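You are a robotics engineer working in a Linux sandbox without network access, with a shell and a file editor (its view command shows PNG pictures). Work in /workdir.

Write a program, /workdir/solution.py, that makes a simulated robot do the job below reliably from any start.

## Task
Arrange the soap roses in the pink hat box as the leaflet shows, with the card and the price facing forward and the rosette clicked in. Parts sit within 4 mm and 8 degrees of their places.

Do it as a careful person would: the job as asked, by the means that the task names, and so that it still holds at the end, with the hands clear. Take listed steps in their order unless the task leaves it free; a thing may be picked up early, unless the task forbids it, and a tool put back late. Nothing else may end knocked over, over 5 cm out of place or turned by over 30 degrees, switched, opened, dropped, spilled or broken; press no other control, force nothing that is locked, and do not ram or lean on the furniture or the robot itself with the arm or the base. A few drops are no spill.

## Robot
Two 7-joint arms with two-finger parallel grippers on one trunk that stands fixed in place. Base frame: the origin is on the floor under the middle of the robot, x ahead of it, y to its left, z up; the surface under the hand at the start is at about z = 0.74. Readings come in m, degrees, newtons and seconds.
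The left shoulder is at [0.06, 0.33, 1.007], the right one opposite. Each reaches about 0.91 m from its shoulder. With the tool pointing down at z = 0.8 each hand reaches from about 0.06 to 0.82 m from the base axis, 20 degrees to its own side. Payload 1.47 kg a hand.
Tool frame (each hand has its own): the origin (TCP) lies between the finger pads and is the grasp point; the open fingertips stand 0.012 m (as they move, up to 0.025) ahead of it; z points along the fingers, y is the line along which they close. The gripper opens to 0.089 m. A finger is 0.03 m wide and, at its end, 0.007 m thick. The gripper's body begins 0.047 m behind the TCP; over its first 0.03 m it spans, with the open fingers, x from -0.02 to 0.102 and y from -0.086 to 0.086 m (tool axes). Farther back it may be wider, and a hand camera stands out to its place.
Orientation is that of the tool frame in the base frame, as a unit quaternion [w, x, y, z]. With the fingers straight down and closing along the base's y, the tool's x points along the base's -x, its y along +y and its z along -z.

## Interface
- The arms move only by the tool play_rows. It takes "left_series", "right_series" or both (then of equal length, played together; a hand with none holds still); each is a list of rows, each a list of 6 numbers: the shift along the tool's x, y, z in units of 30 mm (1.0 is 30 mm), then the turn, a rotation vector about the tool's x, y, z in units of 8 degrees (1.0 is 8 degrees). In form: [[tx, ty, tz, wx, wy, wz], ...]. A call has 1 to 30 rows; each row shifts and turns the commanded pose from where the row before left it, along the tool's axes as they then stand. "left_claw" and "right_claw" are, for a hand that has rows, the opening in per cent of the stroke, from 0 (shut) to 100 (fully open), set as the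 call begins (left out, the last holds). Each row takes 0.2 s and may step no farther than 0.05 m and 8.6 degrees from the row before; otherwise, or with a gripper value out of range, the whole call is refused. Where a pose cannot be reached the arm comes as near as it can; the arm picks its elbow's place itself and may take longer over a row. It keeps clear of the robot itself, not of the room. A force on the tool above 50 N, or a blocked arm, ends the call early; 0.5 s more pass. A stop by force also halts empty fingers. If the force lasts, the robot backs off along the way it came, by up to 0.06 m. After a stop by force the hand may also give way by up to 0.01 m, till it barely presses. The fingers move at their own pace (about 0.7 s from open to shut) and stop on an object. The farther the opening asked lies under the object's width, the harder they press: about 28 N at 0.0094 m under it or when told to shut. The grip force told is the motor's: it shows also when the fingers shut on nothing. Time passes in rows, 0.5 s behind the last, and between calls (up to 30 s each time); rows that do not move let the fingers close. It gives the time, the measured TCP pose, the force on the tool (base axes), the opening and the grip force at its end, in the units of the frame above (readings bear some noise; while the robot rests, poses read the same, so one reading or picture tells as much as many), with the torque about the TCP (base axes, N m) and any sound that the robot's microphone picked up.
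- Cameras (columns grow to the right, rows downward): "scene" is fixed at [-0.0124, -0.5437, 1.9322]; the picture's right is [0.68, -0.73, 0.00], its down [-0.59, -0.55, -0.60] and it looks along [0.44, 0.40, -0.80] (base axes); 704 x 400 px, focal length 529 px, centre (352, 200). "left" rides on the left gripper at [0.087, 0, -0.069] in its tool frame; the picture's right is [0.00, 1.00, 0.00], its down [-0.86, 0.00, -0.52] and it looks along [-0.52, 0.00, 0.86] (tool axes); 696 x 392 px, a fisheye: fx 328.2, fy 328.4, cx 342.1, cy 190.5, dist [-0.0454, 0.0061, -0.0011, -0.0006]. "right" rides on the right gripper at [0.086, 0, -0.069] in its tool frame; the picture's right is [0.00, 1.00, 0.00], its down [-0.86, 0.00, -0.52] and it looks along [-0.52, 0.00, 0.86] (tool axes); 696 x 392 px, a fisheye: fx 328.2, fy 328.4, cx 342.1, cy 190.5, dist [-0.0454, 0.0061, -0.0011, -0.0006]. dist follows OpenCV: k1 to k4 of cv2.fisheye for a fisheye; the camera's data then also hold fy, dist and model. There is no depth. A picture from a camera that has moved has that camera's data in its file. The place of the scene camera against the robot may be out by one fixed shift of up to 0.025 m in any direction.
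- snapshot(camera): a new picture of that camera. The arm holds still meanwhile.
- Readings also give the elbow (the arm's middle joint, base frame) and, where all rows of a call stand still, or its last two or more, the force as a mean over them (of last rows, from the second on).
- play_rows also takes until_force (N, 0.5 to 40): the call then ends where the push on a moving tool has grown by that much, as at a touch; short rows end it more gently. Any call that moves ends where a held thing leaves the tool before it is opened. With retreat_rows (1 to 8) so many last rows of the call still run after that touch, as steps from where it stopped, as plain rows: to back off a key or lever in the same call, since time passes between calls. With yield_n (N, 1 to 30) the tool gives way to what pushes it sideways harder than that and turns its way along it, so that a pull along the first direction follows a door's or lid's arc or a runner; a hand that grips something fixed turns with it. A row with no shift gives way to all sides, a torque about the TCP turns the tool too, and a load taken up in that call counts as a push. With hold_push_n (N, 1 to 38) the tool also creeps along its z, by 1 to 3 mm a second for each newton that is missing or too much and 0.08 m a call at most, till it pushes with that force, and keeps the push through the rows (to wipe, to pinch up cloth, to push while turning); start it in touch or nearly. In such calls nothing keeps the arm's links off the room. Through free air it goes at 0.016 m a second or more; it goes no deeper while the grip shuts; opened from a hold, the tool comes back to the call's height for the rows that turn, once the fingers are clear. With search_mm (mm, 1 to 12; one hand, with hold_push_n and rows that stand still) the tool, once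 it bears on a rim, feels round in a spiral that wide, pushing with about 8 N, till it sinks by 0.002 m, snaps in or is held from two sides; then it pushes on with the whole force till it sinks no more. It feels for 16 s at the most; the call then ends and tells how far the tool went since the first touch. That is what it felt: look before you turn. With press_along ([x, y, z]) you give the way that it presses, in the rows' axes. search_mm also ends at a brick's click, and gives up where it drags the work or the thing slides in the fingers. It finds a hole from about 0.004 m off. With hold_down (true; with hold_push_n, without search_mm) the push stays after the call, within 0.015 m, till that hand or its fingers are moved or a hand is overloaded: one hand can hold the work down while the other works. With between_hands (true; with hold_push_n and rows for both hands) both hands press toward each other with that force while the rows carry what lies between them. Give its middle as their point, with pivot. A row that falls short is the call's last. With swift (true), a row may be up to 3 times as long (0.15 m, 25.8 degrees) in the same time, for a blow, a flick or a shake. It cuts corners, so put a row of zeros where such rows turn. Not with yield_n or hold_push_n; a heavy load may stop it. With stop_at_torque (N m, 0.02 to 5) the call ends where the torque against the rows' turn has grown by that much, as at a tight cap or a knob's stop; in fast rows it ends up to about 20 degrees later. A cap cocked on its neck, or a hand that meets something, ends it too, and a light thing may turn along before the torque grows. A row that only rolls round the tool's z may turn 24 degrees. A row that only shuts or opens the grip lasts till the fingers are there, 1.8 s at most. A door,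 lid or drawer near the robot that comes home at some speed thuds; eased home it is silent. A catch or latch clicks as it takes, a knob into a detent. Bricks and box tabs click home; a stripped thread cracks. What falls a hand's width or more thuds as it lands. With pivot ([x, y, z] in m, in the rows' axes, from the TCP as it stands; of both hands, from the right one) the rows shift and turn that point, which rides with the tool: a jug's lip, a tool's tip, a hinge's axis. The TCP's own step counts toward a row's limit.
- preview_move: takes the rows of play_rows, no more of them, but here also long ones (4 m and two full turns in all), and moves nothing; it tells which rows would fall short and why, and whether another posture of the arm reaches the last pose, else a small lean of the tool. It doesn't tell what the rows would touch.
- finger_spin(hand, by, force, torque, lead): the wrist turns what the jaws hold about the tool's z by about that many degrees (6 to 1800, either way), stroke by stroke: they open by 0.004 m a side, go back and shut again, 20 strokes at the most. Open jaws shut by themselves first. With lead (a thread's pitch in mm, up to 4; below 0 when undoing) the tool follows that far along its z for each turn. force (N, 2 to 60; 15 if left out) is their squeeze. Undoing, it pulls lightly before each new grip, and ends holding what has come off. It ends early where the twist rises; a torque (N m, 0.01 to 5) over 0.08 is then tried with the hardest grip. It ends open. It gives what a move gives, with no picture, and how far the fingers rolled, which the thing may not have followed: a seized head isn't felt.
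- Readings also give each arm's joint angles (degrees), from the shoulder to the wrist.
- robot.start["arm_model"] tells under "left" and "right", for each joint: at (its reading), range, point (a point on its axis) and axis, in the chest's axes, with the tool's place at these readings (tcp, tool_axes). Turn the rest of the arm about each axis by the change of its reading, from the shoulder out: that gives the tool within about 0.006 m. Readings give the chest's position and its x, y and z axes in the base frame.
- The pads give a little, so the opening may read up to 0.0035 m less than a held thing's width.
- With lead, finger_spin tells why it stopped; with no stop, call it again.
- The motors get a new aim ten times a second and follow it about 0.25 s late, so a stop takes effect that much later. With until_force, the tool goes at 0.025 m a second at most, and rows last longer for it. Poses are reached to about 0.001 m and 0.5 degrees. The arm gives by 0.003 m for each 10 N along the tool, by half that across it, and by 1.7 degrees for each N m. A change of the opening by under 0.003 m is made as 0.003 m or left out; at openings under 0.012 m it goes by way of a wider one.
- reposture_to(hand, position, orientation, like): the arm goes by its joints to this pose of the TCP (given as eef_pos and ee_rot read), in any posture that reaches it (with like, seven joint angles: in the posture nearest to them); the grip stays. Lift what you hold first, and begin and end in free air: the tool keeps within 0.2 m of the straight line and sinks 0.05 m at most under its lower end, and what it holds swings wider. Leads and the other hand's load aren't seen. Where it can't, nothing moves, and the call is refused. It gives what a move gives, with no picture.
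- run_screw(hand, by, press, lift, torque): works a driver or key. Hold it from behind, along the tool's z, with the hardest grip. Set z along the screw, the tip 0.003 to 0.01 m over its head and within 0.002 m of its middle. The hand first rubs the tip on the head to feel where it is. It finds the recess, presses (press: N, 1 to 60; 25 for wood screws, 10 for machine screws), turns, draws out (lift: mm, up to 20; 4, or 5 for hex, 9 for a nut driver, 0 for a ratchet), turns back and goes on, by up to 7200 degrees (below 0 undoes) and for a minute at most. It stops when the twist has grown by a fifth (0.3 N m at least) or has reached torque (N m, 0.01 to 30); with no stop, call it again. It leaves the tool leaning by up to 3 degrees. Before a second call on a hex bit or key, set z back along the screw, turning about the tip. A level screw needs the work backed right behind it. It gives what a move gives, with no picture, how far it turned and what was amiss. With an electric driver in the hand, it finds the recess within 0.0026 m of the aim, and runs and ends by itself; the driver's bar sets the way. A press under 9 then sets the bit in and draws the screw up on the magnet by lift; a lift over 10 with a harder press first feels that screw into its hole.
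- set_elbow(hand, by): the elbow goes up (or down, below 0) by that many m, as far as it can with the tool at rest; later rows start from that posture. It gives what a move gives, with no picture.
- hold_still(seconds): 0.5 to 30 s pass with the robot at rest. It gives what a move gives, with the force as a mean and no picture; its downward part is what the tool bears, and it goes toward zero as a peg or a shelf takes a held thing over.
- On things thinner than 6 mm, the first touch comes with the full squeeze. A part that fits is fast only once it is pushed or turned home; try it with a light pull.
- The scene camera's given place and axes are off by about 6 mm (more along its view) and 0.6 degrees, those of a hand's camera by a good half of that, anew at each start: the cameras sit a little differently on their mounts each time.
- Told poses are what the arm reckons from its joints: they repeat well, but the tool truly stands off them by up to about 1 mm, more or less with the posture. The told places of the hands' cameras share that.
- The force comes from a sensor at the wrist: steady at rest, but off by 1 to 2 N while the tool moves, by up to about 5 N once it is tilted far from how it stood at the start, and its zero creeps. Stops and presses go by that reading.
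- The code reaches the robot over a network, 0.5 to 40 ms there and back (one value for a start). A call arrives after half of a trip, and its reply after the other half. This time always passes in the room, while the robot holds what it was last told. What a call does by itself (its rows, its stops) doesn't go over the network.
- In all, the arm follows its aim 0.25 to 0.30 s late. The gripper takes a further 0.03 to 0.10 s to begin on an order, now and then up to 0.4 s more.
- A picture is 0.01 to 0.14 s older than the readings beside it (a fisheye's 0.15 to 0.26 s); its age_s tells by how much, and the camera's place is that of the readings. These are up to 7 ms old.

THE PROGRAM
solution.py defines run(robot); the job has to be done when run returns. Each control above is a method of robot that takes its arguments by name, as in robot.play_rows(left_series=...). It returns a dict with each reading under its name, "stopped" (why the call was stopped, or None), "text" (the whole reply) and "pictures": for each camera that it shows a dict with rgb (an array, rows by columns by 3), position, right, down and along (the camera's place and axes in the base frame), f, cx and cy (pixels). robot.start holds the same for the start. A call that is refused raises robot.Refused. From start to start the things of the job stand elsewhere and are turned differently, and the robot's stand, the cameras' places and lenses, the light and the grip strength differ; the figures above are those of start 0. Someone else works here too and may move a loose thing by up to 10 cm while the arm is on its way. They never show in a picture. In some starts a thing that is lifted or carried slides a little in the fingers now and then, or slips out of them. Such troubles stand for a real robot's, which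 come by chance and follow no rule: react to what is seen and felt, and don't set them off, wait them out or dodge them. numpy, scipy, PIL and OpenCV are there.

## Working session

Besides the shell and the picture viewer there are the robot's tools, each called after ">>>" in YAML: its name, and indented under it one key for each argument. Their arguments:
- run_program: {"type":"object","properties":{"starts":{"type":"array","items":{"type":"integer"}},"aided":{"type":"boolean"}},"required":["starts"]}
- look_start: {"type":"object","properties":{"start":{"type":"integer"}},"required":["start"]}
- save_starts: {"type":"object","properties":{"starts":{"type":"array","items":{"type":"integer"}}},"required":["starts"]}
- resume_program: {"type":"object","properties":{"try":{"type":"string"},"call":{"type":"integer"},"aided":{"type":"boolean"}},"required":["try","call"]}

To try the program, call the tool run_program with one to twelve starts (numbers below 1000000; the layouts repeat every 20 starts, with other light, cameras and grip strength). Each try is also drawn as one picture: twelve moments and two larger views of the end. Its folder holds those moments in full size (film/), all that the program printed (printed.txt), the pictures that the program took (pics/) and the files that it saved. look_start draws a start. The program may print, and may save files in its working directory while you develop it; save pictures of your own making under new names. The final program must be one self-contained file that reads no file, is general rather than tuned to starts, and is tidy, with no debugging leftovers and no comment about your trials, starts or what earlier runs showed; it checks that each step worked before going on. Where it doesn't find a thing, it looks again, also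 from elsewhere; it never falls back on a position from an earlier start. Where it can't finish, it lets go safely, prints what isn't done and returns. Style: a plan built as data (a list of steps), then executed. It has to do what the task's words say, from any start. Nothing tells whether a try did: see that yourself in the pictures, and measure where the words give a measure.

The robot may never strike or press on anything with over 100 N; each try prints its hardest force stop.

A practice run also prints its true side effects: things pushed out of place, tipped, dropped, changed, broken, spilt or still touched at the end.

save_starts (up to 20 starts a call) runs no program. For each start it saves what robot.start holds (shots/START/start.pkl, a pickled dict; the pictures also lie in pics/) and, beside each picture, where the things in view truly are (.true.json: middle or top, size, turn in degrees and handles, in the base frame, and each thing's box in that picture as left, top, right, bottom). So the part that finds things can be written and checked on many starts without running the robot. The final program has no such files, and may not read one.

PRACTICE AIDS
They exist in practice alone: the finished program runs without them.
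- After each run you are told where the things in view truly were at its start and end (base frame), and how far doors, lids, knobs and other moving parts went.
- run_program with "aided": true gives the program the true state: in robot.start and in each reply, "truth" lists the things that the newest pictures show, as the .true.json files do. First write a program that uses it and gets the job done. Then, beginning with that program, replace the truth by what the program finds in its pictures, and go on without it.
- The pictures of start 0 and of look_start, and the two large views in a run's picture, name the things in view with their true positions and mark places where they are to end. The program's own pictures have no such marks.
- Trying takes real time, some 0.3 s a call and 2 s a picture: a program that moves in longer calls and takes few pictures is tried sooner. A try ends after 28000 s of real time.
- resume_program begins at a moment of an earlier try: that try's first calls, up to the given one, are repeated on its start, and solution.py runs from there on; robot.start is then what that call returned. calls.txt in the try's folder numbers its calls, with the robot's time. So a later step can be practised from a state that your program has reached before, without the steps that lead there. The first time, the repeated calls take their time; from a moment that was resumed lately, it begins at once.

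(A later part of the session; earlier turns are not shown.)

```bash
cd /workdir && for s in 104 105 109; do echo == $s; grep "DROP\|DRAG\|dragged\|!!" runs/037_start$s/log.txt | sed 's/via.*true/true/' | cut -c1-150 | head -26; done
```

```text
== 104
[140 163s 145r] DROP price [ 0.5539 -0.2258  0.88  ]
[142 165s 146r] !! price in its pocket: the price slipped out of the fingers
[220 284s 297r] DRAG price [ 0.4954 -0.2235  0.7476] az -1 tilt 2 level 0.748 swing 11 true-est red soap rose [47.6 74.5 19.4]
[227 304s 310r]   dragged to [ 0.4158 -0.2598  0.7476] az 10 f [-0.3 -0.2  0.2]
[234 310s 317r] DRAG price [ 0.4501 -0.2193  0.7456] az 6 tilt 10 level 0.748 swing 4 true-est red soap rose [92.9 71.3 21.4]
[240 329s 329r]   dragged to [ 0.3741 -0.323   0.7456] az 10 f [-0.5  0.1  0. ]
[247 336s 335r] !! price in its pocket: the price is not where it was expected
[331 464s 468r] DRAG price [ 0.4504 -0.221   0.7487] az 3 tilt 2 level 0.748 swing 7 true-est pink soap rose [-46.4 124.   10.3]
[338 484s 481r]   dragged to [ 0.3732 -0.3238  0.7487] az 10 f [-0.6  0.  -0.2]
[345 491s 488r] !! price in its pocket: the price is not where it was expected
[440 635s 639r] DROP card [ 0.6135 -0.2432  0.9166]
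[442 637s 640r] !! card in the tube: the card slipped out of the fingers
[525 765s 802r] DRAG card [ 0.55   -0.3495  0.7444] az 114 tilt 4 level 0.740 swing -70 true-est pink soap rose [ 82.  203.5  22.6]
[532 789s 818r]   dragged to [ 0.4349 -0.4162  0.7444] az 44 f [-0.1  0.1  0.2]
[538 795s 828r] !! card in the tube: the card is not where it was expected
[620 922s 993r] DRAG card [ 0.5438 -0.3538  0.7441] az 111 tilt 3 level 0.740 swing -70 true-est pink soap rose [ 88.2 207.8  22.9]
[627 948s 1014r]   dragged to [ 0.4226 -0.4168  0.7441] az 41 f [0.4 0.3 0.2]
[634 954s 1025r] !! card in the tube: the card is not where it was expected
[718 1087s 1194r] !! not done: price in its pocket
[718 1087s 1194r] !! not done: card in the tube
[718 1087s 1194r] !! end: sim 1087 s, real 1194 s, of it robot 825 s, 340 MB
== 105
[138 161s 144r] DROP price [ 0.5528 -0.2756  0.8801]
[140 163s 145r] !! price in its pocket: the price slipped out of the fingers
[217 281s 293r] DRAG price [ 0.4941 -0.2749  0.7485] az -0 tilt 2 level 0.748 swing 10 true-est hat box price card [21.9 -0.1  0.5]
[223 298s 306r]   dragged to [ 0.4849 -0.1634  0.7485] az 10 f [-0.2 -0.3 -0.1]
[229 303s 312r] DRAG price [ 0.4839 -0.1726  0.7499] az 9 tilt 1 level 0.748 swing 1 true-est hat box price card [21.1  3.6 -0.9]
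[235 321s 325r]   dragged to [ 0.3803 -0.1706  0.7499] az 10 f [-0.1 -0.3  0.1]
[241 325s 330r] DRAG price [ 0.4178 -0.1803  0.7434] az 13 tilt 8 level 0.740 swing -3 true-est hat box price card [21.2  5.3  1.6]
[250 349s 346r]   dragged to [ 0.3371 -0.2574  0.7434] az 10 f [ 0.3 -0.3 -0.1]
[256 354s 351r] DRAG price [ 0.3704 -0.2562  0.7419] az 11 tilt 3 level 0.740 swing -1 true-est cream soap rose [-18.4 146.2  17.1]
[261 372s 362r]   dragged to [ 0.3141 -0.3731  0.7419] az 10 f [-0.1 -0.4  0. ]
[267 377s 369r] DRAG price [ 0.3253 -0.3598  0.7421] az 9 tilt 2 level 0.740 swing 1 true-est hat box price card [21.7  2.8 -1.1]
[272 394s 380r]   dragged to [ 0.24   -0.457   0.7421] az 10 f [-0.3 -0.4 -0.1]
[278 401s 387r] DRAG price [ 0.2515 -0.4419  0.7415] az 4 tilt 2 level 0.740 swing 6 true-est hat box price card [21.5  0.9 -0.5]
[283 418s 398r]   dragged to [ 0.1852 -0.4978  0.7415] az 10 f [ 0.1 -0.6  0.4]
[289 423s 403r] DRAG price [ 0.1949 -0.4911  0.7417] az 6 tilt 2 level 0.740 swing 4 true-est hat box price card [22.1  2.1 -0.7]
[296 443s 416r]   dragged to [ 0.1852 -0.4978  0.7417] az 10 f [0.2 0.1 0.3]
[316 467s 435r] !! price in its pocket: the right hand has no room to grip the price
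[412 612s 586r] !! price in its pocket: the right hand has no room to grip the price
[507 752s 717r] DROP card [ 0.6116 -0.2912  0.9159]
[509 754s 718r] !! card in the tube: the card slipped out of the fingers
[592 882s 869r] DRAG card [ 0.5409 -0.3853  0.7473] az 92 tilt 13 level 0.740 swing -70 true-est pink soap rose [226.1 108.3  11.7]
[599 906s 886r]   dragged to [ 0.4304 -0.4539  0.7473] az 22 f [-0.2 -0.4  0.1]
[605 910s 895r] !! card in the tube: the card is not where it was expected
[687 1042s 1062r] DRAG card [ 0.54   -0.3866  0.7474] az 90 tilt 12 level 0.740 swing -70 true-est pink soap rose [227.  109.6  11.6]
[694 1064s 1081r]   dragged to [ 0.4155 -0.4409  0.7474] az 20 f [-0.3 -0.2 -0.4]
[701 1070s 1089r] !! card in the tube: the card is not where it was expected
== 109
[144 183s 157r] DROP price [ 0.5459 -0.2657  0.8796]
[146 185s 158r] !! price in its pocket: the price slipped out of the fingers
[224 308s 299r] DRAG price [ 0.4874 -0.2626  0.7483] az -3 tilt 1 level 0.748 swing 13 true-est pink soap rose [  34.6 -165.4   10.7]
[231 328s 312r]   dragged to [ 0.3871 -0.2814  0.7483] az 10 f [-0.8 -0.3  0.3]
[237 333s 318r] DRAG price [ 0.4453 -0.2572  0.7448] az 5 tilt 2 level 0.748 swing 5 true-est red soap rose [-33.3 151.2  14.2]
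[243 351s 329r]   dragged to [ 0.3321 -0.317   0.7448] az 10 f [-0.4 -0.2  0. ]
[250 358s 335r] DRAG price [ 0.4406 -0.2582  0.7416] az 4 tilt 13 level 0.748 swing 6 true-est red soap rose [-28.6 152.2  17.4]
[256 376s 345r]   dragged to [ 0.3302 -0.3216  0.7416] az 10 f [-0.5 -0.1  0.1]
[263 383s 351r] DRAG price [ 0.4371 -0.262   0.7453] az 3 tilt 11 level 0.740 swing 7 true-est red soap rose [-25.1 156.   13.7]
[271 406s 365r]   dragged to [ 0.3273 -0.3271  0.7453] az 10 f [-0.7 -0.1  0.2]
[280 415s 372r] DRAG price [ 0.3911 -0.4168  0.7543] az 109 tilt 26 level 0.740 swing -70 true-est pink soap rose [130.9 -11.2   4.7]
[286 436s 384r]   dragged to [ 0.3624 -0.4387  0.7543] az 92 f [0.  0.1 0. ]
[292 441s 391r] DRAG price [ 0.3591 -0.5014  0.7783] az -126 tilt 35 level 0.740 swing 70 true-est pink soap rose [162.9  73.4 -19.3]
[297 461s 402r]   dragged to [ 0.2474 -0.4574  0.7783] az -56 f [-1.1 -0.2 -0.1]
[312 484s 418r] !! price in its pocket: the price is not where it was expected
[395 617s 555r] DRAG price [ 0.4358 -0.2604  0.7436] az 2 tilt 13 level 0.740 swing 8 true-est red soap rose [-23.8 154.4  15.4]
[404 641s 570r]   dragged to [ 0.3271 -0.3278  0.7436] az 10 f [-0.8 -0.3  0.2]
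[413 650s 579r] DRAG price [ 0.391  -0.417   0.7536] az 109 tilt 25 level 0.740 swing -70 true-est pink soap rose [131.  -11.    5.4]
[419 671s 591r]   dragged to [ 0.3622 -0.4387  0.7536] az 92 f [-0.5 -0.1  0.1]
[425 676s 597r] DRAG price [ 0.3567 -0.5027  0.7742] az -132 tilt 31 level 0.740 swing 70 true-est pink soap rose [165.3  74.7 -15.2]
[430 696s 608r]   dragged to [ 0.2418 -0.455   0.7742] az -62 f [-0.7 -0.4  0.4]
[444 718s 623r] !! price in its pocket: the price is not where it was expected
[540 871s 792r] DROP card [ 0.6047 -0.2853  0.9157]
[542 873s 793r] !! card in the tube: the card slipped out of the fingers
[624 1004s 961r] DRAG card [ 0.4599 -0.2585  0.7509] az 95 tilt 16 level 0.748 swing -70 true-est red soap rose [-47.9 152.5   8.1]
[632 1028s 982r]   dragged to [ 0.3386 -0.318   0.7509] az 25 f [-0.2  0.1 -0.1]
```

```bash
cd /workdir && ls && wc -l src/*.py
```

```text
a.txt
au.py
b.txt
ba.py
cal.pkl
dbg1.py
dbg2.py
dbg3.py
dbg4.py
dev
dv.py
ed.py
fake.py
fv.py
lg.sh
mk.py
mont.py
p1.py
p2.py
p3.py
pics
pv.py
runs
shots
solution.py
src
src_v23
src_v26
src_v27
src_v32
src_v38
start0
t1.py
t10.py
t11.py
t12.py
t13.py
t14.py
t15.py
t16.py
t17.py
t18.py
t19.py
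t2.py
t20.py
t21.py
t22.py
t23.py
t24.py
t25.py
t26.py
t27.py
t28.py
t29.py
t3.py
t30.py
t31.py
t32.py
t33.py
t34.py
t35.py
t36.py
t37.py
t38.py
t39.py
t4.py
t5.py
t6.py
t7.py
t8.py
t9.py
tools.py
tr.py
v
x005.pkl
   169 src/10_geo.py
    34 src/15_const.py
   135 src/17_things.py
   143 src/20_pic.py
   104 src/25_fit.py
   175 src/30_find.py
   145 src/32_loose.py
    83 src/40_scene.py
   340 src/50_arm.py
   127 src/60_grips.py
   736 src/70_job.py
    65 src/90_plan.py
  2256 total
```

```bash
cd /workdir && cat src/70_job.py | sed -n 1,520p
```

```text
# ---------------------------------------------------------------- the job

# Where the left camera stands to look over the bench, and how far it looks back; the right one mirrors it.
SURVEY = [(0.47, 0.41, 0.34), (0.58, 0.46, 0), (0.77, 0.40, 0), (0.75, 0.13, 0), (0.57, 0.18, 0), (0.43, 0.11, 0.22)]
FINDERS = {
    'rose': find_roses,
    'rosette': lambda pictures, colour: find_rosette(pictures),
    'card': lambda pictures, colour: find_sheets(pictures, 'card', TABLE + 0.105, 0.056),
    'price': lambda pictures, colour: find_sheets(pictures, 'price', TABLE + 0.065, 0.042),
}
# How far a found thing may be off, along and about its own axes.
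LYING_SLACK = {'rose': [0.004, 0.004, 0.004, 0.1, 0.1, 0], 'rosette': [0.004, 0.004, 0.004, 0.2, 0.2, 0.2],
               'card': [0.001, 0.002, 0.002, 0.04, 0.02, 0.02], 'price': [0.001, 0.002, 0.002, 0.04, 0.02, 0.02]}
STANDING_SLACK = {'rose': [0.004, 0.004, 0.001, 0.02, 0.02, 0], 'rosette': LYING_SLACK['rosette'],
                  'card': [0.003, 0.003, 0.001, 0.03, 0.03, 0.08], 'price': [0.003, 0.003, 0.001, 0.03, 0.03, 0.08]}
# How far a held thing may be off, along and about the tool's axes, by the part that is held.
HELD_SLACK = {'stem': [0.002, 0.0015, 0.002, 0.02, 0.04, 0.02], 'post': [0.003, 0.0015, 0.003, 0.02, 0.12, 0.02],
              'head': [0.002, 0.0007, 0.002, 0.06, 0.1, 0], 'rim': [0.003, 0.0005, 0.003, 0.01, 0.1, 0.05],
              'faces': [0.002, 0.0012, 0.002, 0.012, 0.05, 0.005], 'plate': [0.002, 0.0004, 0.002, 0.004, 0.05, 0.004]}
# A seated thing has play about this point on its z axis, by so much, and may show so far from its seat.
PLAY = {'rose': (0, [0.001, 0.001, 0.001, 0, 0, 0], 0.014), 'rosette': (0, [0.0005, 0.0005, 0.002, 0.05, 0.05, 0.25], 0.012),
        'price': (0.045, [0.0005, 0.0005, 0.001, 0.03, 0.03, 0.03], 0.007), 'card': (0.085, [0.001, 0.001, 0.001, 0.05, 0.05, 0.1], 0.01)}
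# Where an opening is felt for, round the place where it is seen.
SEARCH = np.r_[[0 * Z], ring(1, 6)[[0, 3, 1, 4, 2, 5]]]
# The corners of the part of the bench where the hands get at things well.
HANDY = [0.3, -0.42], [0.77, 0.44]
# The axis that points down when a thing is laid on the bench.
RESTS = {'riser': -Z, 'rose': X, 'rosette': X, 'price': X, 'card': X}


@dataclass
class Transfer:
    thing: Thing
    arm: Arm
    grip: Grip
    move: Move
    cost: float


class Job:
    def __init__(self, robot, places):
        self.scene, self.places = Scene(), places
        self.arms = left, right = Arm(robot, 'left', self.scene), Arm(robot, 'right', self.scene)
        left.other, right.other = right, left
        self.box, self.snapped, self.troubles, self.rounds = None, False, [], 0

    @property
    def holder(self):
        return next((arm for arm in self.arms if arm.load), None)

    @property
    def seated_riser(self):
        return next((thing for thing in self.scene.things if thing.kind == 'riser' and thing.place), None)

    def thing(self, kind):
        return next((thing for thing in self.scene.things if thing.kind == kind), None)

    def filling(self, place):
        return next((thing for thing in self.scene.things if thing.place is place), None)

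    def seat_of(self, place):
        return self.thing(place.base).pose @ place.pose

    def troubles_with(self, thing):
        """How often picking something up has failed where this thing is."""
        return sum(norm(spot - thing.at) < 0.025 for spot in self.troubles)

    def nearest_arm(self, point):
        return self.arms[0 if point[1] > 0 else 1]

    # ---- looking

    def survey(self):
        pictures = []
        for arm in self.arms:
            arm.claw(0.0)
            arm.other.park()
            own = []
            for x, y, back in SURVEY:
                arm.go(frame([x, y * arm.side, 1.09], axes(-Z - back * X, -Y)) @ inverse(CAMERA))
                own.append(arm.look())
            if arm.camera.wood is None:
                learn_wood(arm.camera, own)
            pictures += own
        if self.box is None:
            pose = find_box(pictures)
            if pose is None:
                raise Mishap('the box is not in sight')
            seen = np.array([self.calibrate(arm, pose) for arm in self.arms[::-1]])
            if norm(seen[0] - seen[1]) > 0.006:
                raise Mishap('the box moved while the cameras were set')
            for arm, at in zip(self.arms[::-1], seen):
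                arm.correct(np.r_[seen.mean(0)[:2], FOAM] - at)
            if (pose := find_box(pictures)) is None:
                raise Mishap('the box is not in sight')
            self.box = Thing('box', pose)
            self.scene.things = [self.box]
        else:
            self.check_box(sorted(pictures, key=lambda picture: norm(picture.eye - self.box.at))[:4])
        missing, doubts = self.take_stock(pictures, 0.3)
        if missing:
            self.take_stock(pictures + self.look_round(doubts[:2]), 0.2, SHEETS)
        self.scene.learn_heights(pictures)

    def check_box(self, pictures):
        """Finds the box again; if many holes are not where they belong, the empty riser may have come off its key."""
        self.track_box(pictures)
        if self.seated_riser and not any(map(self.filling, [*IN_RISER, IN_TUBE])) and self.measure_box(pictures)[2] > 4:
            arm = self.nearest_arm(self.box.at)
            arm.other.park()
            with suppress(Mishap):
                self.verify(arm, self.seated_riser)

    def look_round(self, spots):
        """Pictures of these spots and of the bench all round the box's foot, each time from other places."""
        self.rounds += 1
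        foot, pictures = np.r_[self.box.at[:2], TABLE + 0.02], []
        views = [(foot + (BOX_RADIUS + 0.03) * outward, outward, 0.7) for outward in ring(1, 8, first=17 * self.rounds)]
        views += [(spot, side, 0.4) for spot in spots for side in ring(1, 3, first=50 * self.rounds)]
        for spot, side, slant in views:
            arm = self.nearest_arm(spot - foot)
            with suppress(Mishap):
                arm.other.park()
                pictures.append(arm.view(spot, [-Z - slant * side], distance=0.22))
        return pictures

    def calibrate(self, arm, box):
        """Shows the box's holes to the hand's camera from sides and turns that differ as much as may be."""
        arm.other.park()
        ways, tools = vantages()
        tools = shifted(tools, box[:3, 3] - 0.23 * ways)[ways[:, 2] < -0.8]
        costs, pictures = np.zeros(len(tools)), []
        for _ in range(5):
            arm.attain(lambda: arm.choose(tools[:, None], costs, [(arm.balls(), 0.02)]), 'look')
            pictures.append(arm.look())
            costs += 6 * np.exp(-(apart(tools, arm.pose) / 50) ** 2)
        if (seen := calibrate(arm.camera, pictures, box)) is None:
            raise Mishap('the box moved while the cameras were set')
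        return seen

    def take_stock(self, pictures, least, fallen=()):
        """Lists the loose things that are still needed, sheets also where they may have fallen.

        Gives what is not found, and the spots where it might be.
        """
        things = self.scene.things = [thing for thing in self.scene.things if thing.place or thing is self.box]
        if not self.thing('riser') and (pose := find_riser(pictures, self.box.pose)) is not None:
            things.append(Thing('riser', pose))
        needed = [(place.kind, place.colour) for place in self.places if not self.filling(place) and place.kind != 'riser']
        top = self.box.at + (0.05 if any(thing.kind == 'rose' for thing in things) else RIM) * Z
        screened = [picture.behind(top) for picture in pictures]
        found = [thing for kind, colour in dict.fromkeys(needed) for thing in FINDERS[kind](screened, colour)]
        found += [thing for kind in fallen if (kind, '') in needed for thing in find_lying_sheets(screened, kind)]
        self.scene.boards = find_boards(pictures, [thing for thing in found if thing.upright and thing.score > 0.35])
        for thing in found:
            if thing.upright and self.scene.level(thing.at) == TABLE or thing.at[0] > 0.87 or abs(thing.at[1]) > 0.54:
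                thing.score /= 2
            if thing.kind == 'rosette' and self.scene.height(thing.solids[0].pose[:3, 3]) > 0.06:
                thing.score /= 4
            thing.score *= 0.8 ** min(self.troubles_with(thing), 3)
        doubts = []
        for thing in sorted(found, key=lambda thing: -thing.score):
            middle = thing.solids[0].pose[:3, 3]
            room = 0.03 if thing.kind in SHEETS and thing.upright else 0.012
            taken = any(other.solids[0].distance(np.r_[middle[:2], other.solids[0].pose[2, 3]]) < (room if other is self.box else 0.012)
                        for other in things)
            if (thing.kind, thing.colour) not in needed or taken:
                continue
            if thing.score > least:
                needed.remove((thing.kind, thing.colour))
                things.append(thing)
            elif thing.score > 0.1 and all(norm(middle - spot) > 0.05 for spot in doubts):
                doubts.append(middle)
        if (rosette := self.thing('rosette')) and not rosette.place:
            self.orient(rosette, nearest_views(screened, rosette.at, 4))
        return needed, doubts

    def orient(self, rosette, pictures):
        """Finds the way that the pin of the lying rosette points."""
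        middle = rosette.solids[0].pose[:3, 3]
        sight = Sight(rosette.coats, pictures, rosette.pose, step=0.0008)
        starts = [frame(middle, axes(way, -Z)) @ frame(-SOLIDS['rosette'][0].pose[:3, 3]) for way in ring(1, 8)]
        poses = np.array([sight.fit(pose, [0.003] * 3 + [0.3] * 3, shifted(pose, middle - pose[:3, 3]), 12) for pose in starts])
        rosette.pose = poses[sight.score(poses).argmax()]

    def locate(self, thing, pictures):
        """Measures a thing that is about where it was thought to be."""
        holder = self.holder if thing.held else None
        if thing.kind == 'riser':
            pose, count = fit_ring(pictures, INNER_HOLES, thing.pose, [0.01, 0.01, 0.005, 0.05, 0.05, 0.2])
            found = count >= 6
        else:
            sight = Sight(thing.coats, pictures, thing.pose)
            slack = HELD_SLACK[thing.held] if holder else STANDING_SLACK[thing.kind] if thing.upright else LYING_SLACK[thing.kind]
            pose = sight.fit(thing.pose, slack, holder.pads if holder else None)
            match = sight.match(pose)
            if thing.kind in SHEETS and not holder:
                match = match[:, :1]
            if thing.colour == 'cream' and not holder and not thing.upright:
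                # Cream petals differ little from the wood.
                match[:, -1] += 0.35
            least = 0.3 if thing.held == 'head' else 0.45
            found = np.maximum(match.mean(0), match.max(0) - 0.25).min() > least and match[-1].max() > 0.3
        if not found:
            raise Mishap(f'the {thing.name} is not where it was expected')
        thing.pose = pose
        if holder:
            holder.hold(thing, holder.grip)

    def measure_box(self, pictures):
        """The box's pose by its open holes, and how many of the holes in sight bear that out and how many do not."""
        holes, riser = OUTER_HOLES, self.seated_riser
        sightings = [(picture, find_holes(picture, self.box.at + 0.014 * Z, 0.11)) for picture in pictures]
        if riser:
            holes = np.r_[holes, carry(inverse(self.box.pose) @ riser.pose, np.r_[INNER_HOLES, [TUBE * Z]])]
            sightings += [(picture, find_holes(picture, riser.at + TUBE * Z, 0.02, 'paper')) for picture in pictures]
        level = shifted(self.box.pose, (FOAM - self.box.at[2]) * Z)
        pose, count = fit_holes(sightings, holes, level, np.array([0.002, 0.002, 0.0003, 0, 0, 0.005]))
        return pose, count, sum(len(pixels) for _, pixels in sightings) - count

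    def align(self, pictures):
        """Corrects the place of the box and all in it; tells whether the pictures show it there."""
        pose, agree, disagree = self.measure_box(pictures)
        sure = agree > disagree + 2 * (norm(pose[:3, 3] - self.box.at) > 0.003)
        if sure:
            self.move_box(pose)
        return sure

    def register(self, picture):
        """Corrects a picture's place by the box's holes, so that what it shows is measured from the box."""
        pose, agree, disagree = self.measure_box([picture])
        if agree > disagree + 1:
            picture.told = self.box.pose @ inverse(pose) @ picture.told
        return picture

    def track_box(self, pictures):
        """Finds the box after it may have been shifted and turned: roughly by its colours, then by its holes."""
        before, step, swings = self.box.pose, 0.004, np.arange(-42, 43, 3)
        placed = [thing for thing in self.scene.things if thing.place]
        roses = [thing for thing in placed if thing.kind == 'rose']
        marks = [(rose.colour, rose.at + ring(0.014, 6, 0.03)) for rose in roses]
        marks += [('satin', thing.solids[0].pose[:3, 3] + ring(0.006, 8)) for thing in placed if thing.kind == 'rosette']
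        marks += [('box', carry(before, POCKET_TOP))]
        for foam in (ring(0.088, 20), ring(0.045, 10, RISER_HEIGHT * bool(self.seated_riser))):
            marks += [('foam', np.array([point for point in carry(before, foam) if all(norm((point - rose.at)[:2]) > 0.035 for rose in roses)]))]
        shifts, scores = level_grid(0, 0.26, step), -0.01 * np.abs(swings)[:, None, None]
        for colour, points in [mark for mark in marks if len(mark[1])]:
            shade = vote(pictures, colour, shifts + np.r_[self.box.at[:2], points[0, 2]])
            scores = scores + np.array([gather(shade, (points - self.box.at) @ turn(Z, swing).T, step) for swing in swings])
        k, i, j = np.unravel_index((scores * (norm(shifts) < 0.13)).argmax(), scores.shape)
        pose = frame(self.box.at + shifts[i, j], turn(Z, swings[k]) @ before[:3, :3])
        fitted = fit_ring(pictures, OUTER_HOLES, pose, [0.01, 0.01, 0.0005, 0, 0, 0.1], 0.02)[0]
        if all(thing.kind == 'riser' for thing in placed):
            fitted = box_front(pictures, fitted)
        for trial in (fitted, pose, before):
            self.move_box(trial)
            if self.align(pictures):
                return True
        return False

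    def find_box_again(self, arm):
        arm.other.park()
        for _ in range(2):
            if self.track_box([arm.view(self.box.at, [-Z + 0.25 * side * Y], distance=0.27) for side in (1, -1)]):
                return
        raise Mishap('the box is not in sight')

    def move_box(self, pose):
        change = pose @ inverse(self.box.pose)
        for thing in self.scene.things:
            if thing.place or thing is self.box:
                thing.pose = change @ thing.pose

    # ---- planning

    def plan_take(self, arm, thing, grip, room=0.0005):
        """The best way in to the thing and up again: hover, near, grip, lifted."""
        held = bool(thing.held)
        tools = (thing.pose @ grip.rolls[:, None] @ grip.holds).reshape(-1, 4, 4)
        costs = np.tile(grip.costs, len(grip.rolls)) + (0 if held else (angle(tools[:, :3, 2], -Z) / 35) ** 2)
        paths = np.stack([tools @ frame(-0.055 * Z), tools @ frame(-0.025 * Z), tools, shifted(tools, (0 if held else 0.05) * Z)], 1)
        spheres = gripper_balls(grip.opened)
        needs = [(spheres, room + 0.0075), (spheres, room), (spheres, room), (spheres, -0.01)]
        return arm.choose(paths, costs, needs, ignore=[] if held else [arm.other])

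    def plan_put(self, arm, place, hold):
        """The best way down to the place for a thing with this hold: hover, let go."""
        seating = place.seating
        tools = self.seat_of(place) @ spins(seating.turns) @ hold
        paths = np.stack([shifted(tools, seating.hover * Z), shifted(tools, max(seating.drop, 0) * Z)], 1)
        spheres = gripper_balls(LAST_GRIPS[place.kind].loose)
        return arm.choose(paths, np.zeros(len(tools)), [(spheres, 0.012), (spheres, -0.001)], ignore=[arm.other])

    def last_grip(self, arm, place):
        """The grip by which this arm can put a thing in the place; each hold bears the cost of that."""
        grip = LAST_GRIPS[place.kind]
        puts = [self.plan_put(arm, place, hold) for hold in grip.holds]
        return replace(grip, costs=grip.costs + [put.cost if put else np.inf for put in puts])

    def plan_transfer(self, place, things):
        """Which thing goes to the place, by which hands and with which grips."""
        lasts, plans = {arm: self.last_grip(arm, place) for arm in self.arms}, []
        for thing in things:
            troubles = self.troubles_with(thing)
            for arm in self.arms:
                ways = [(lasts[arm], 4 * troubles + (0 if thing.upright else 5))]
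                if not thing.upright:
                    ways += [(grip, 4 * troubles + 1 + lasts[arm.other].costs.min()) for grip in FIRST_GRIPS.get(thing.kind, [])]
                    ways += [(grip, 2 * troubles + 10) for grip in ASIDE_GRIPS.get(thing.kind, [])]
                for grip, more in ways:
                    if more < min([np.inf] + [plan.cost for plan in plans]) and (move := self.plan_take(arm, thing, grip)):
                        plans.append(Transfer(thing, arm, grip, move, move.cost + more))
            if any(plan.cost < 5 for plan in plans):
                break
        return min(plans, key=lambda plan: plan.cost, default=None)

    # ---- picking up

    def side_views(self, arm, thing, move, count):
        """Pictures from beside the line of sight that the hand will have when it hovers over the thing."""
        hover = move.poses[0]
        sight = unit(thing.at - carry(hover, CAMERA[:3, 3]))
        wishes = [sight + side * 0.8 * hover[:3, 1] for side in (1, -1)]
        return [arm.view(thing.at, some, move, [thing]) for some in ([wishes] if count == 1 else [wishes[:1], wishes[1:]])]

    def close_on(self, arm, thing, grip):
        """Goes in to the measured thing and shuts the fingers."""
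        move = arm.attain(lambda: self.plan_take(arm, thing, grip) or self.plan_take(arm, thing, grip, -0.0025), f'grip the {thing.name}')
        arm.claw(grip.opened)
        if all(arm.slide(move.poses[2], guard=4) > (0.003 if arm.touched else 0.005) for _ in range(2)):
            arm.slide(move.poses[0])
            arm.barred.append(move.poses[0])
            raise Mishap(f'the fingers met something at the {thing.name}')
        arm.claw(grip.shut)
        if not grip.feels[0] < arm.width < grip.feels[1]:
            arm.claw(grip.opened)
            arm.slide(move.poses[0])
            raise Mishap(f'the fingers missed the {thing.name}')
        if grip.sits is not None:
            thing.pose = arm.pose @ inverse(grip.sits[move.option % len(grip.sits)])
        arm.hold(thing, grip)
        return move

    def pick_up(self, arm, thing, grip, move):
        """Measures the thing from the side and from above, grips it and lifts it."""
        arm.other.park()
        pictures = self.side_views(arm, thing, move, 1 if thing.kind == 'rose' else 2)
        if thing.kind == 'rosette' and not thing.upright:
            self.orient(thing, pictures)
        arm.attain(lambda: self.plan_take(arm, thing, grip), f'grip the {thing.name}')
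        arm.claw(grip.opened)
        self.locate(thing, pictures + [arm.look()])
        for _ in range(3):
            move = self.close_on(arm, thing, grip)
            if self.lift(arm, move):
                return
            arm.slide(move.poses[2], guard=8)
            arm.let_go()
            arm.slide(move.poses[0])
            self.locate(thing, [arm.look()])
        raise Mishap(f'the {thing.name} sticks in its holder')

    def lift(self, arm, move):
        """Lifts what was just gripped; tells whether it came free without its holder."""
        if not arm.load.upright:
            arm.slide(move.poses[3])
            return True
        before = arm.force[2]
        return any(arm.slide(move.poses[3], guard=2) < 0.005 for _ in range(2)) and arm.force[2] > before - 3

    def fetch(self, place):
        """Gets a thing for the place into a hand that can put it in."""
        if not self.holder:
            things = [thing for thing in self.scene.things if place.takes(thing) and not thing.place]
            if not things:
                raise Mishap('it is not in sight')
            things.sort(key=lambda thing: (not thing.upright, norm(thing.at - self.box.at)))
            if place.kind in SHEETS and not things[0].upright:
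                self.slide_out(things[0])
            plan = self.plan_transfer(place, things)
            if (plan is None or self.troubles_with(plan.thing) > 2) and place.kind in ASIDE_GRIPS and not things[-1].upright:
                self.shove(min((thing for thing in things if not thing.upright), key=self.troubles_with))
                raise Mishap('it lay where no grip gets at it and was pushed aside')
            if plan is None:
                raise Mishap('no hand can bring it there')
            self.troubles.append(plan.thing.at.copy())
            self.pick_up(plan.arm, plan.thing, plan.grip, plan.move)
            self.troubles.pop()
            if any(plan.grip is grip for grip in ASIDE_GRIPS.get(place.kind, [])):
                self.set_down(plan.arm)
                raise Mishap(f'the {plan.thing.name} lay badly and was moved to a free spot')
        if self.holder.load.held != LAST_GRIPS[place.kind].part:
            self.hand_over(self.holder, self.last_grip(self.holder.other, place))
        return self.holder

    def plan_offer(self, giver, grip):
        """Where the giver holds its thing out aslant, so that the other hand can take it from above."""
        held = inverse(giver.held_at)
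        options = grid([0.39, 0.45], [0.08, 0.2, -0.02], [0.94, 1.0], [50, 70], [0, -30, 30], [0, -30, 30])
        poses = np.array([frame([x, y * giver.side, z], axes(turn(Z, swing) @ turn(X, slope * giver.side) @ -Z, -Z)
                                @ turn(Z, roll - azimuth(held[:3, 2]))) for x, y, z, slope, swing, roll in options])
        costs = np.abs(options - options[0]) @ [4, 4, 6, 0.01, 0.015, 0.015]
        costs += 2 * (norm((poses[:, :3, 3] - self.box.at)[:, :2]) < BOX_RADIUS + 0.05)
        paths = np.stack([poses @ held, poses @ held @ frame(-0.06 * Z)], 1)
        for _ in range(10):
            offer = giver.choose(paths, costs, [(giver.balls(), 0.03), (giver.balls(), 0.015)])
            if offer is None:
                break
            with giver.as_if(offer):
                move = self.plan_take(giver.other, giver.load, grip)
            if move:
                return offer
            costs += 3 * np.exp(-(apart(poses, poses[offer.option]) / 25) ** 2)
        return None

    def hand_over(self, giver, grip):
        thing, taker = giver.load, giver.other
        taker.park()
        offer = giver.attain(lambda: self.plan_offer(giver, grip), f'hold out the {thing.name}')
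        wishes = [0.7 * side * giver.pose[:3, 1] - Z for side in (1, -1)]
        pictures = [taker.view(thing.solids[0].pose[:3, 3], wishes, self.plan_take(taker, thing, grip), [thing])]
        if thing.kind == 'rosette':
            taker.attain(lambda: self.plan_take(taker, thing, grip), f'take the {thing.name}')
            taker.claw(grip.opened)
            pictures.append(taker.look())
        elif Sight(thing.coats, pictures, thing.pose).match(thing.pose).min() < 0.75:
            # The rose may have slid or swung in the fingers.
            pictures.append(taker.view(thing.solids[0].pose[:3, 3], wishes, self.plan_take(taker, thing, grip), [thing], unlike=pictures[0]))
            sight = Sight(replace(thing, held='', pose=np.eye(4)).coats, pictures, thing.pose, margin=0.035)
            thing.pose = sight.fit(thing.pose, np.array(HELD_SLACK['stem']) * [4, 1, 4, 1, 7, 1], giver.pads)
        self.locate(thing, pictures)
        self.close_on(taker, thing, grip)
        giver.let_go()
        giver.slide(offer.poses[1])
        giver.park()

    # ---- putting in

    def inspect(self, arm, swing):
        """Two pictures of the held thing that the other hand's camera takes from the side."""
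        kind, front = arm.load.kind, self.box.pose[:3, 0]
        target = carry(arm.load.pose, (0.06 if kind == 'card' else 0.02) * Z)
        if kind == 'price':
            # White paper shows best with the foam behind it.
            wishes = [turn(Z, swing / 3 + by * arm.side) @ -front - 0.95 * Z for by in (35, -35, 145, -145)]
            pictures = [arm.other.view(target, wishes[:1])]
            pictures.append(arm.other.view(target, wishes, unlike=pictures[0]))
        else:
            sides = [side * unit(arm.pose[:3, 1] * [1, 1, 0]) for side in (1, -1)]
            firsts = ring(1, 12) if kind != 'rosette' and not swing else [turn(Z, swing + by) @ side for side in sides for by in (-25, 25)]
            pictures = [arm.other.view(target, np.array(firsts) - 0.45 * Z)]
            first = unit((target - pictures[0].eye) * [1, 1, 0])
            pictures.append(arm.other.view(target, [turn(Z, by) @ first - 0.45 * Z for by in (-90, -75, 75, 90)], unlike=pictures[0]))
        arm.other.park()
        return pictures

    def feel_in(self, arm, place, tool):
        """Lowers the held thing to where the tool has it seated, unless it comes to bear on the opening's rim."""
        seating = place.seating
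        if all(arm.slide(shifted(tool, (seating.meets + 0.005) * Z), guard=4) > 0.008 for _ in range(2)):
            arm.slide(shifted(arm.pose, 0.04 * Z))
            raise Mishap(f'the {arm.load.name} does not come down to its place')
        arm.aim, unloaded = arm.pose, arm.force
        arm.probe(shifted(tool, seating.inside * Z), guard=seating.force)
        if arm.touched or (arm.force - unloaded)[2] > 2:
            arm.slide(shifted(tool, (seating.meets + 0.005) * Z))
            return False
        short = arm.probe(shifted(tool, seating.drop * Z))
        if short > 0.003 - min(seating.drop, 0):
            arm.probe(shifted(arm.aim, -short * Z), guard=7)
        if seating.rest:
            arm.probe(shifted(arm.aim, -seating.rest * unit(self.seat_of(place)[:3, 2] * [1, 1, 0])))
        return True

    def seat(self, arm, place):
        """Lowers the held thing into its place and lets go. What gives in the fingers is measured anew after a miss."""
        thing, searched = arm.load, False
        for attempt, swing in enumerate((0, 35, -35, 0)):
            arm.other.park()
            move = arm.attain(lambda: self.plan_put(arm, place, inverse(arm.held_at)), f'put the {thing.name} in')
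            pictures = [] if thing.kind == 'riser' else self.inspect(arm, swing)
            searched = not self.align([arm.look()]) and not searched
            if searched:
                self.find_box_again(arm.other)
                continue
            if pictures:
                self.locate(thing, [self.register(picture) for picture in pictures])
            tool = self.seat_of(place) @ spins(place.seating.turns)[move.option] @ inverse(arm.held_at)
            if apart(tool, move.poses[1]) > 12:
                continue
            offsets = SEARCH if thing.kind in ('riser', 'rosette') else (SEARCH[:1], SEARCH[:1], SEARCH[:4], SEARCH[4:])[attempt]
            if any(self.feel_in(arm, place, shifted(tool, place.seating.search * offset)) for offset in offsets):
                arm.let_go()
                thing.pose, thing.place = self.seat_of(place), place
                arm.slide(shifted(arm.aim, 0.06 * Z))
                return thing
            arm.slide(shifted(tool, place.seating.hover * Z))
        raise Mishap(f'the {thing.name} does not go in')

    def shows(self, thing, pictures):
        """Whether the pictures show the thing in its place."""
        if not self.align(pictures) and len(pictures) > 1:
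            self.track_box(pictures)
        if thing.kind == 'riser':
            thing.pose, count = fit_ring(pictures, INNER_HOLES, thing.pose, [0.01, 0.01, 0.005, 0.05, 0.05, 0.2])
            seated = count >= 6 and norm(thing.at - self.seat_of(thing.place)[:3, 3]) < 0.004 and angle(thing.pose[:3, 2], Z) < 3
            level = frame(np.r_[thing.at[:2], self.box.at[2] + RISER_HEIGHT], turn(Z, azimuth(thing.pose[:3, 0])))
            thing.pose = fit_ring(pictures, INNER_HOLES, level, [0.01, 0.01, 0, 0, 0, 0.2])[0]
            return seated
        seat, (pivot, slack, within) = self.seat_of(thing.place), PLAY[thing.kind]
        sight = Sight(thing.coats, pictures, seat)
        pose = sight.fit(seat, slack, seat @ frame(pivot * Z))
        if thing.kind == 'rosette':
            thing.pose = pose
        return sight.match(pose).max(0).min() > 0.55 and norm(pose[:3, 3] - seat[:3, 3]) < within

    def verify(self, arm, thing):
        """Checks that the thing stays in its place; a doubt is settled by closer looks."""
        if thing.kind == 'rose' and self.shows(thing, [arm.look()]):
            return
```

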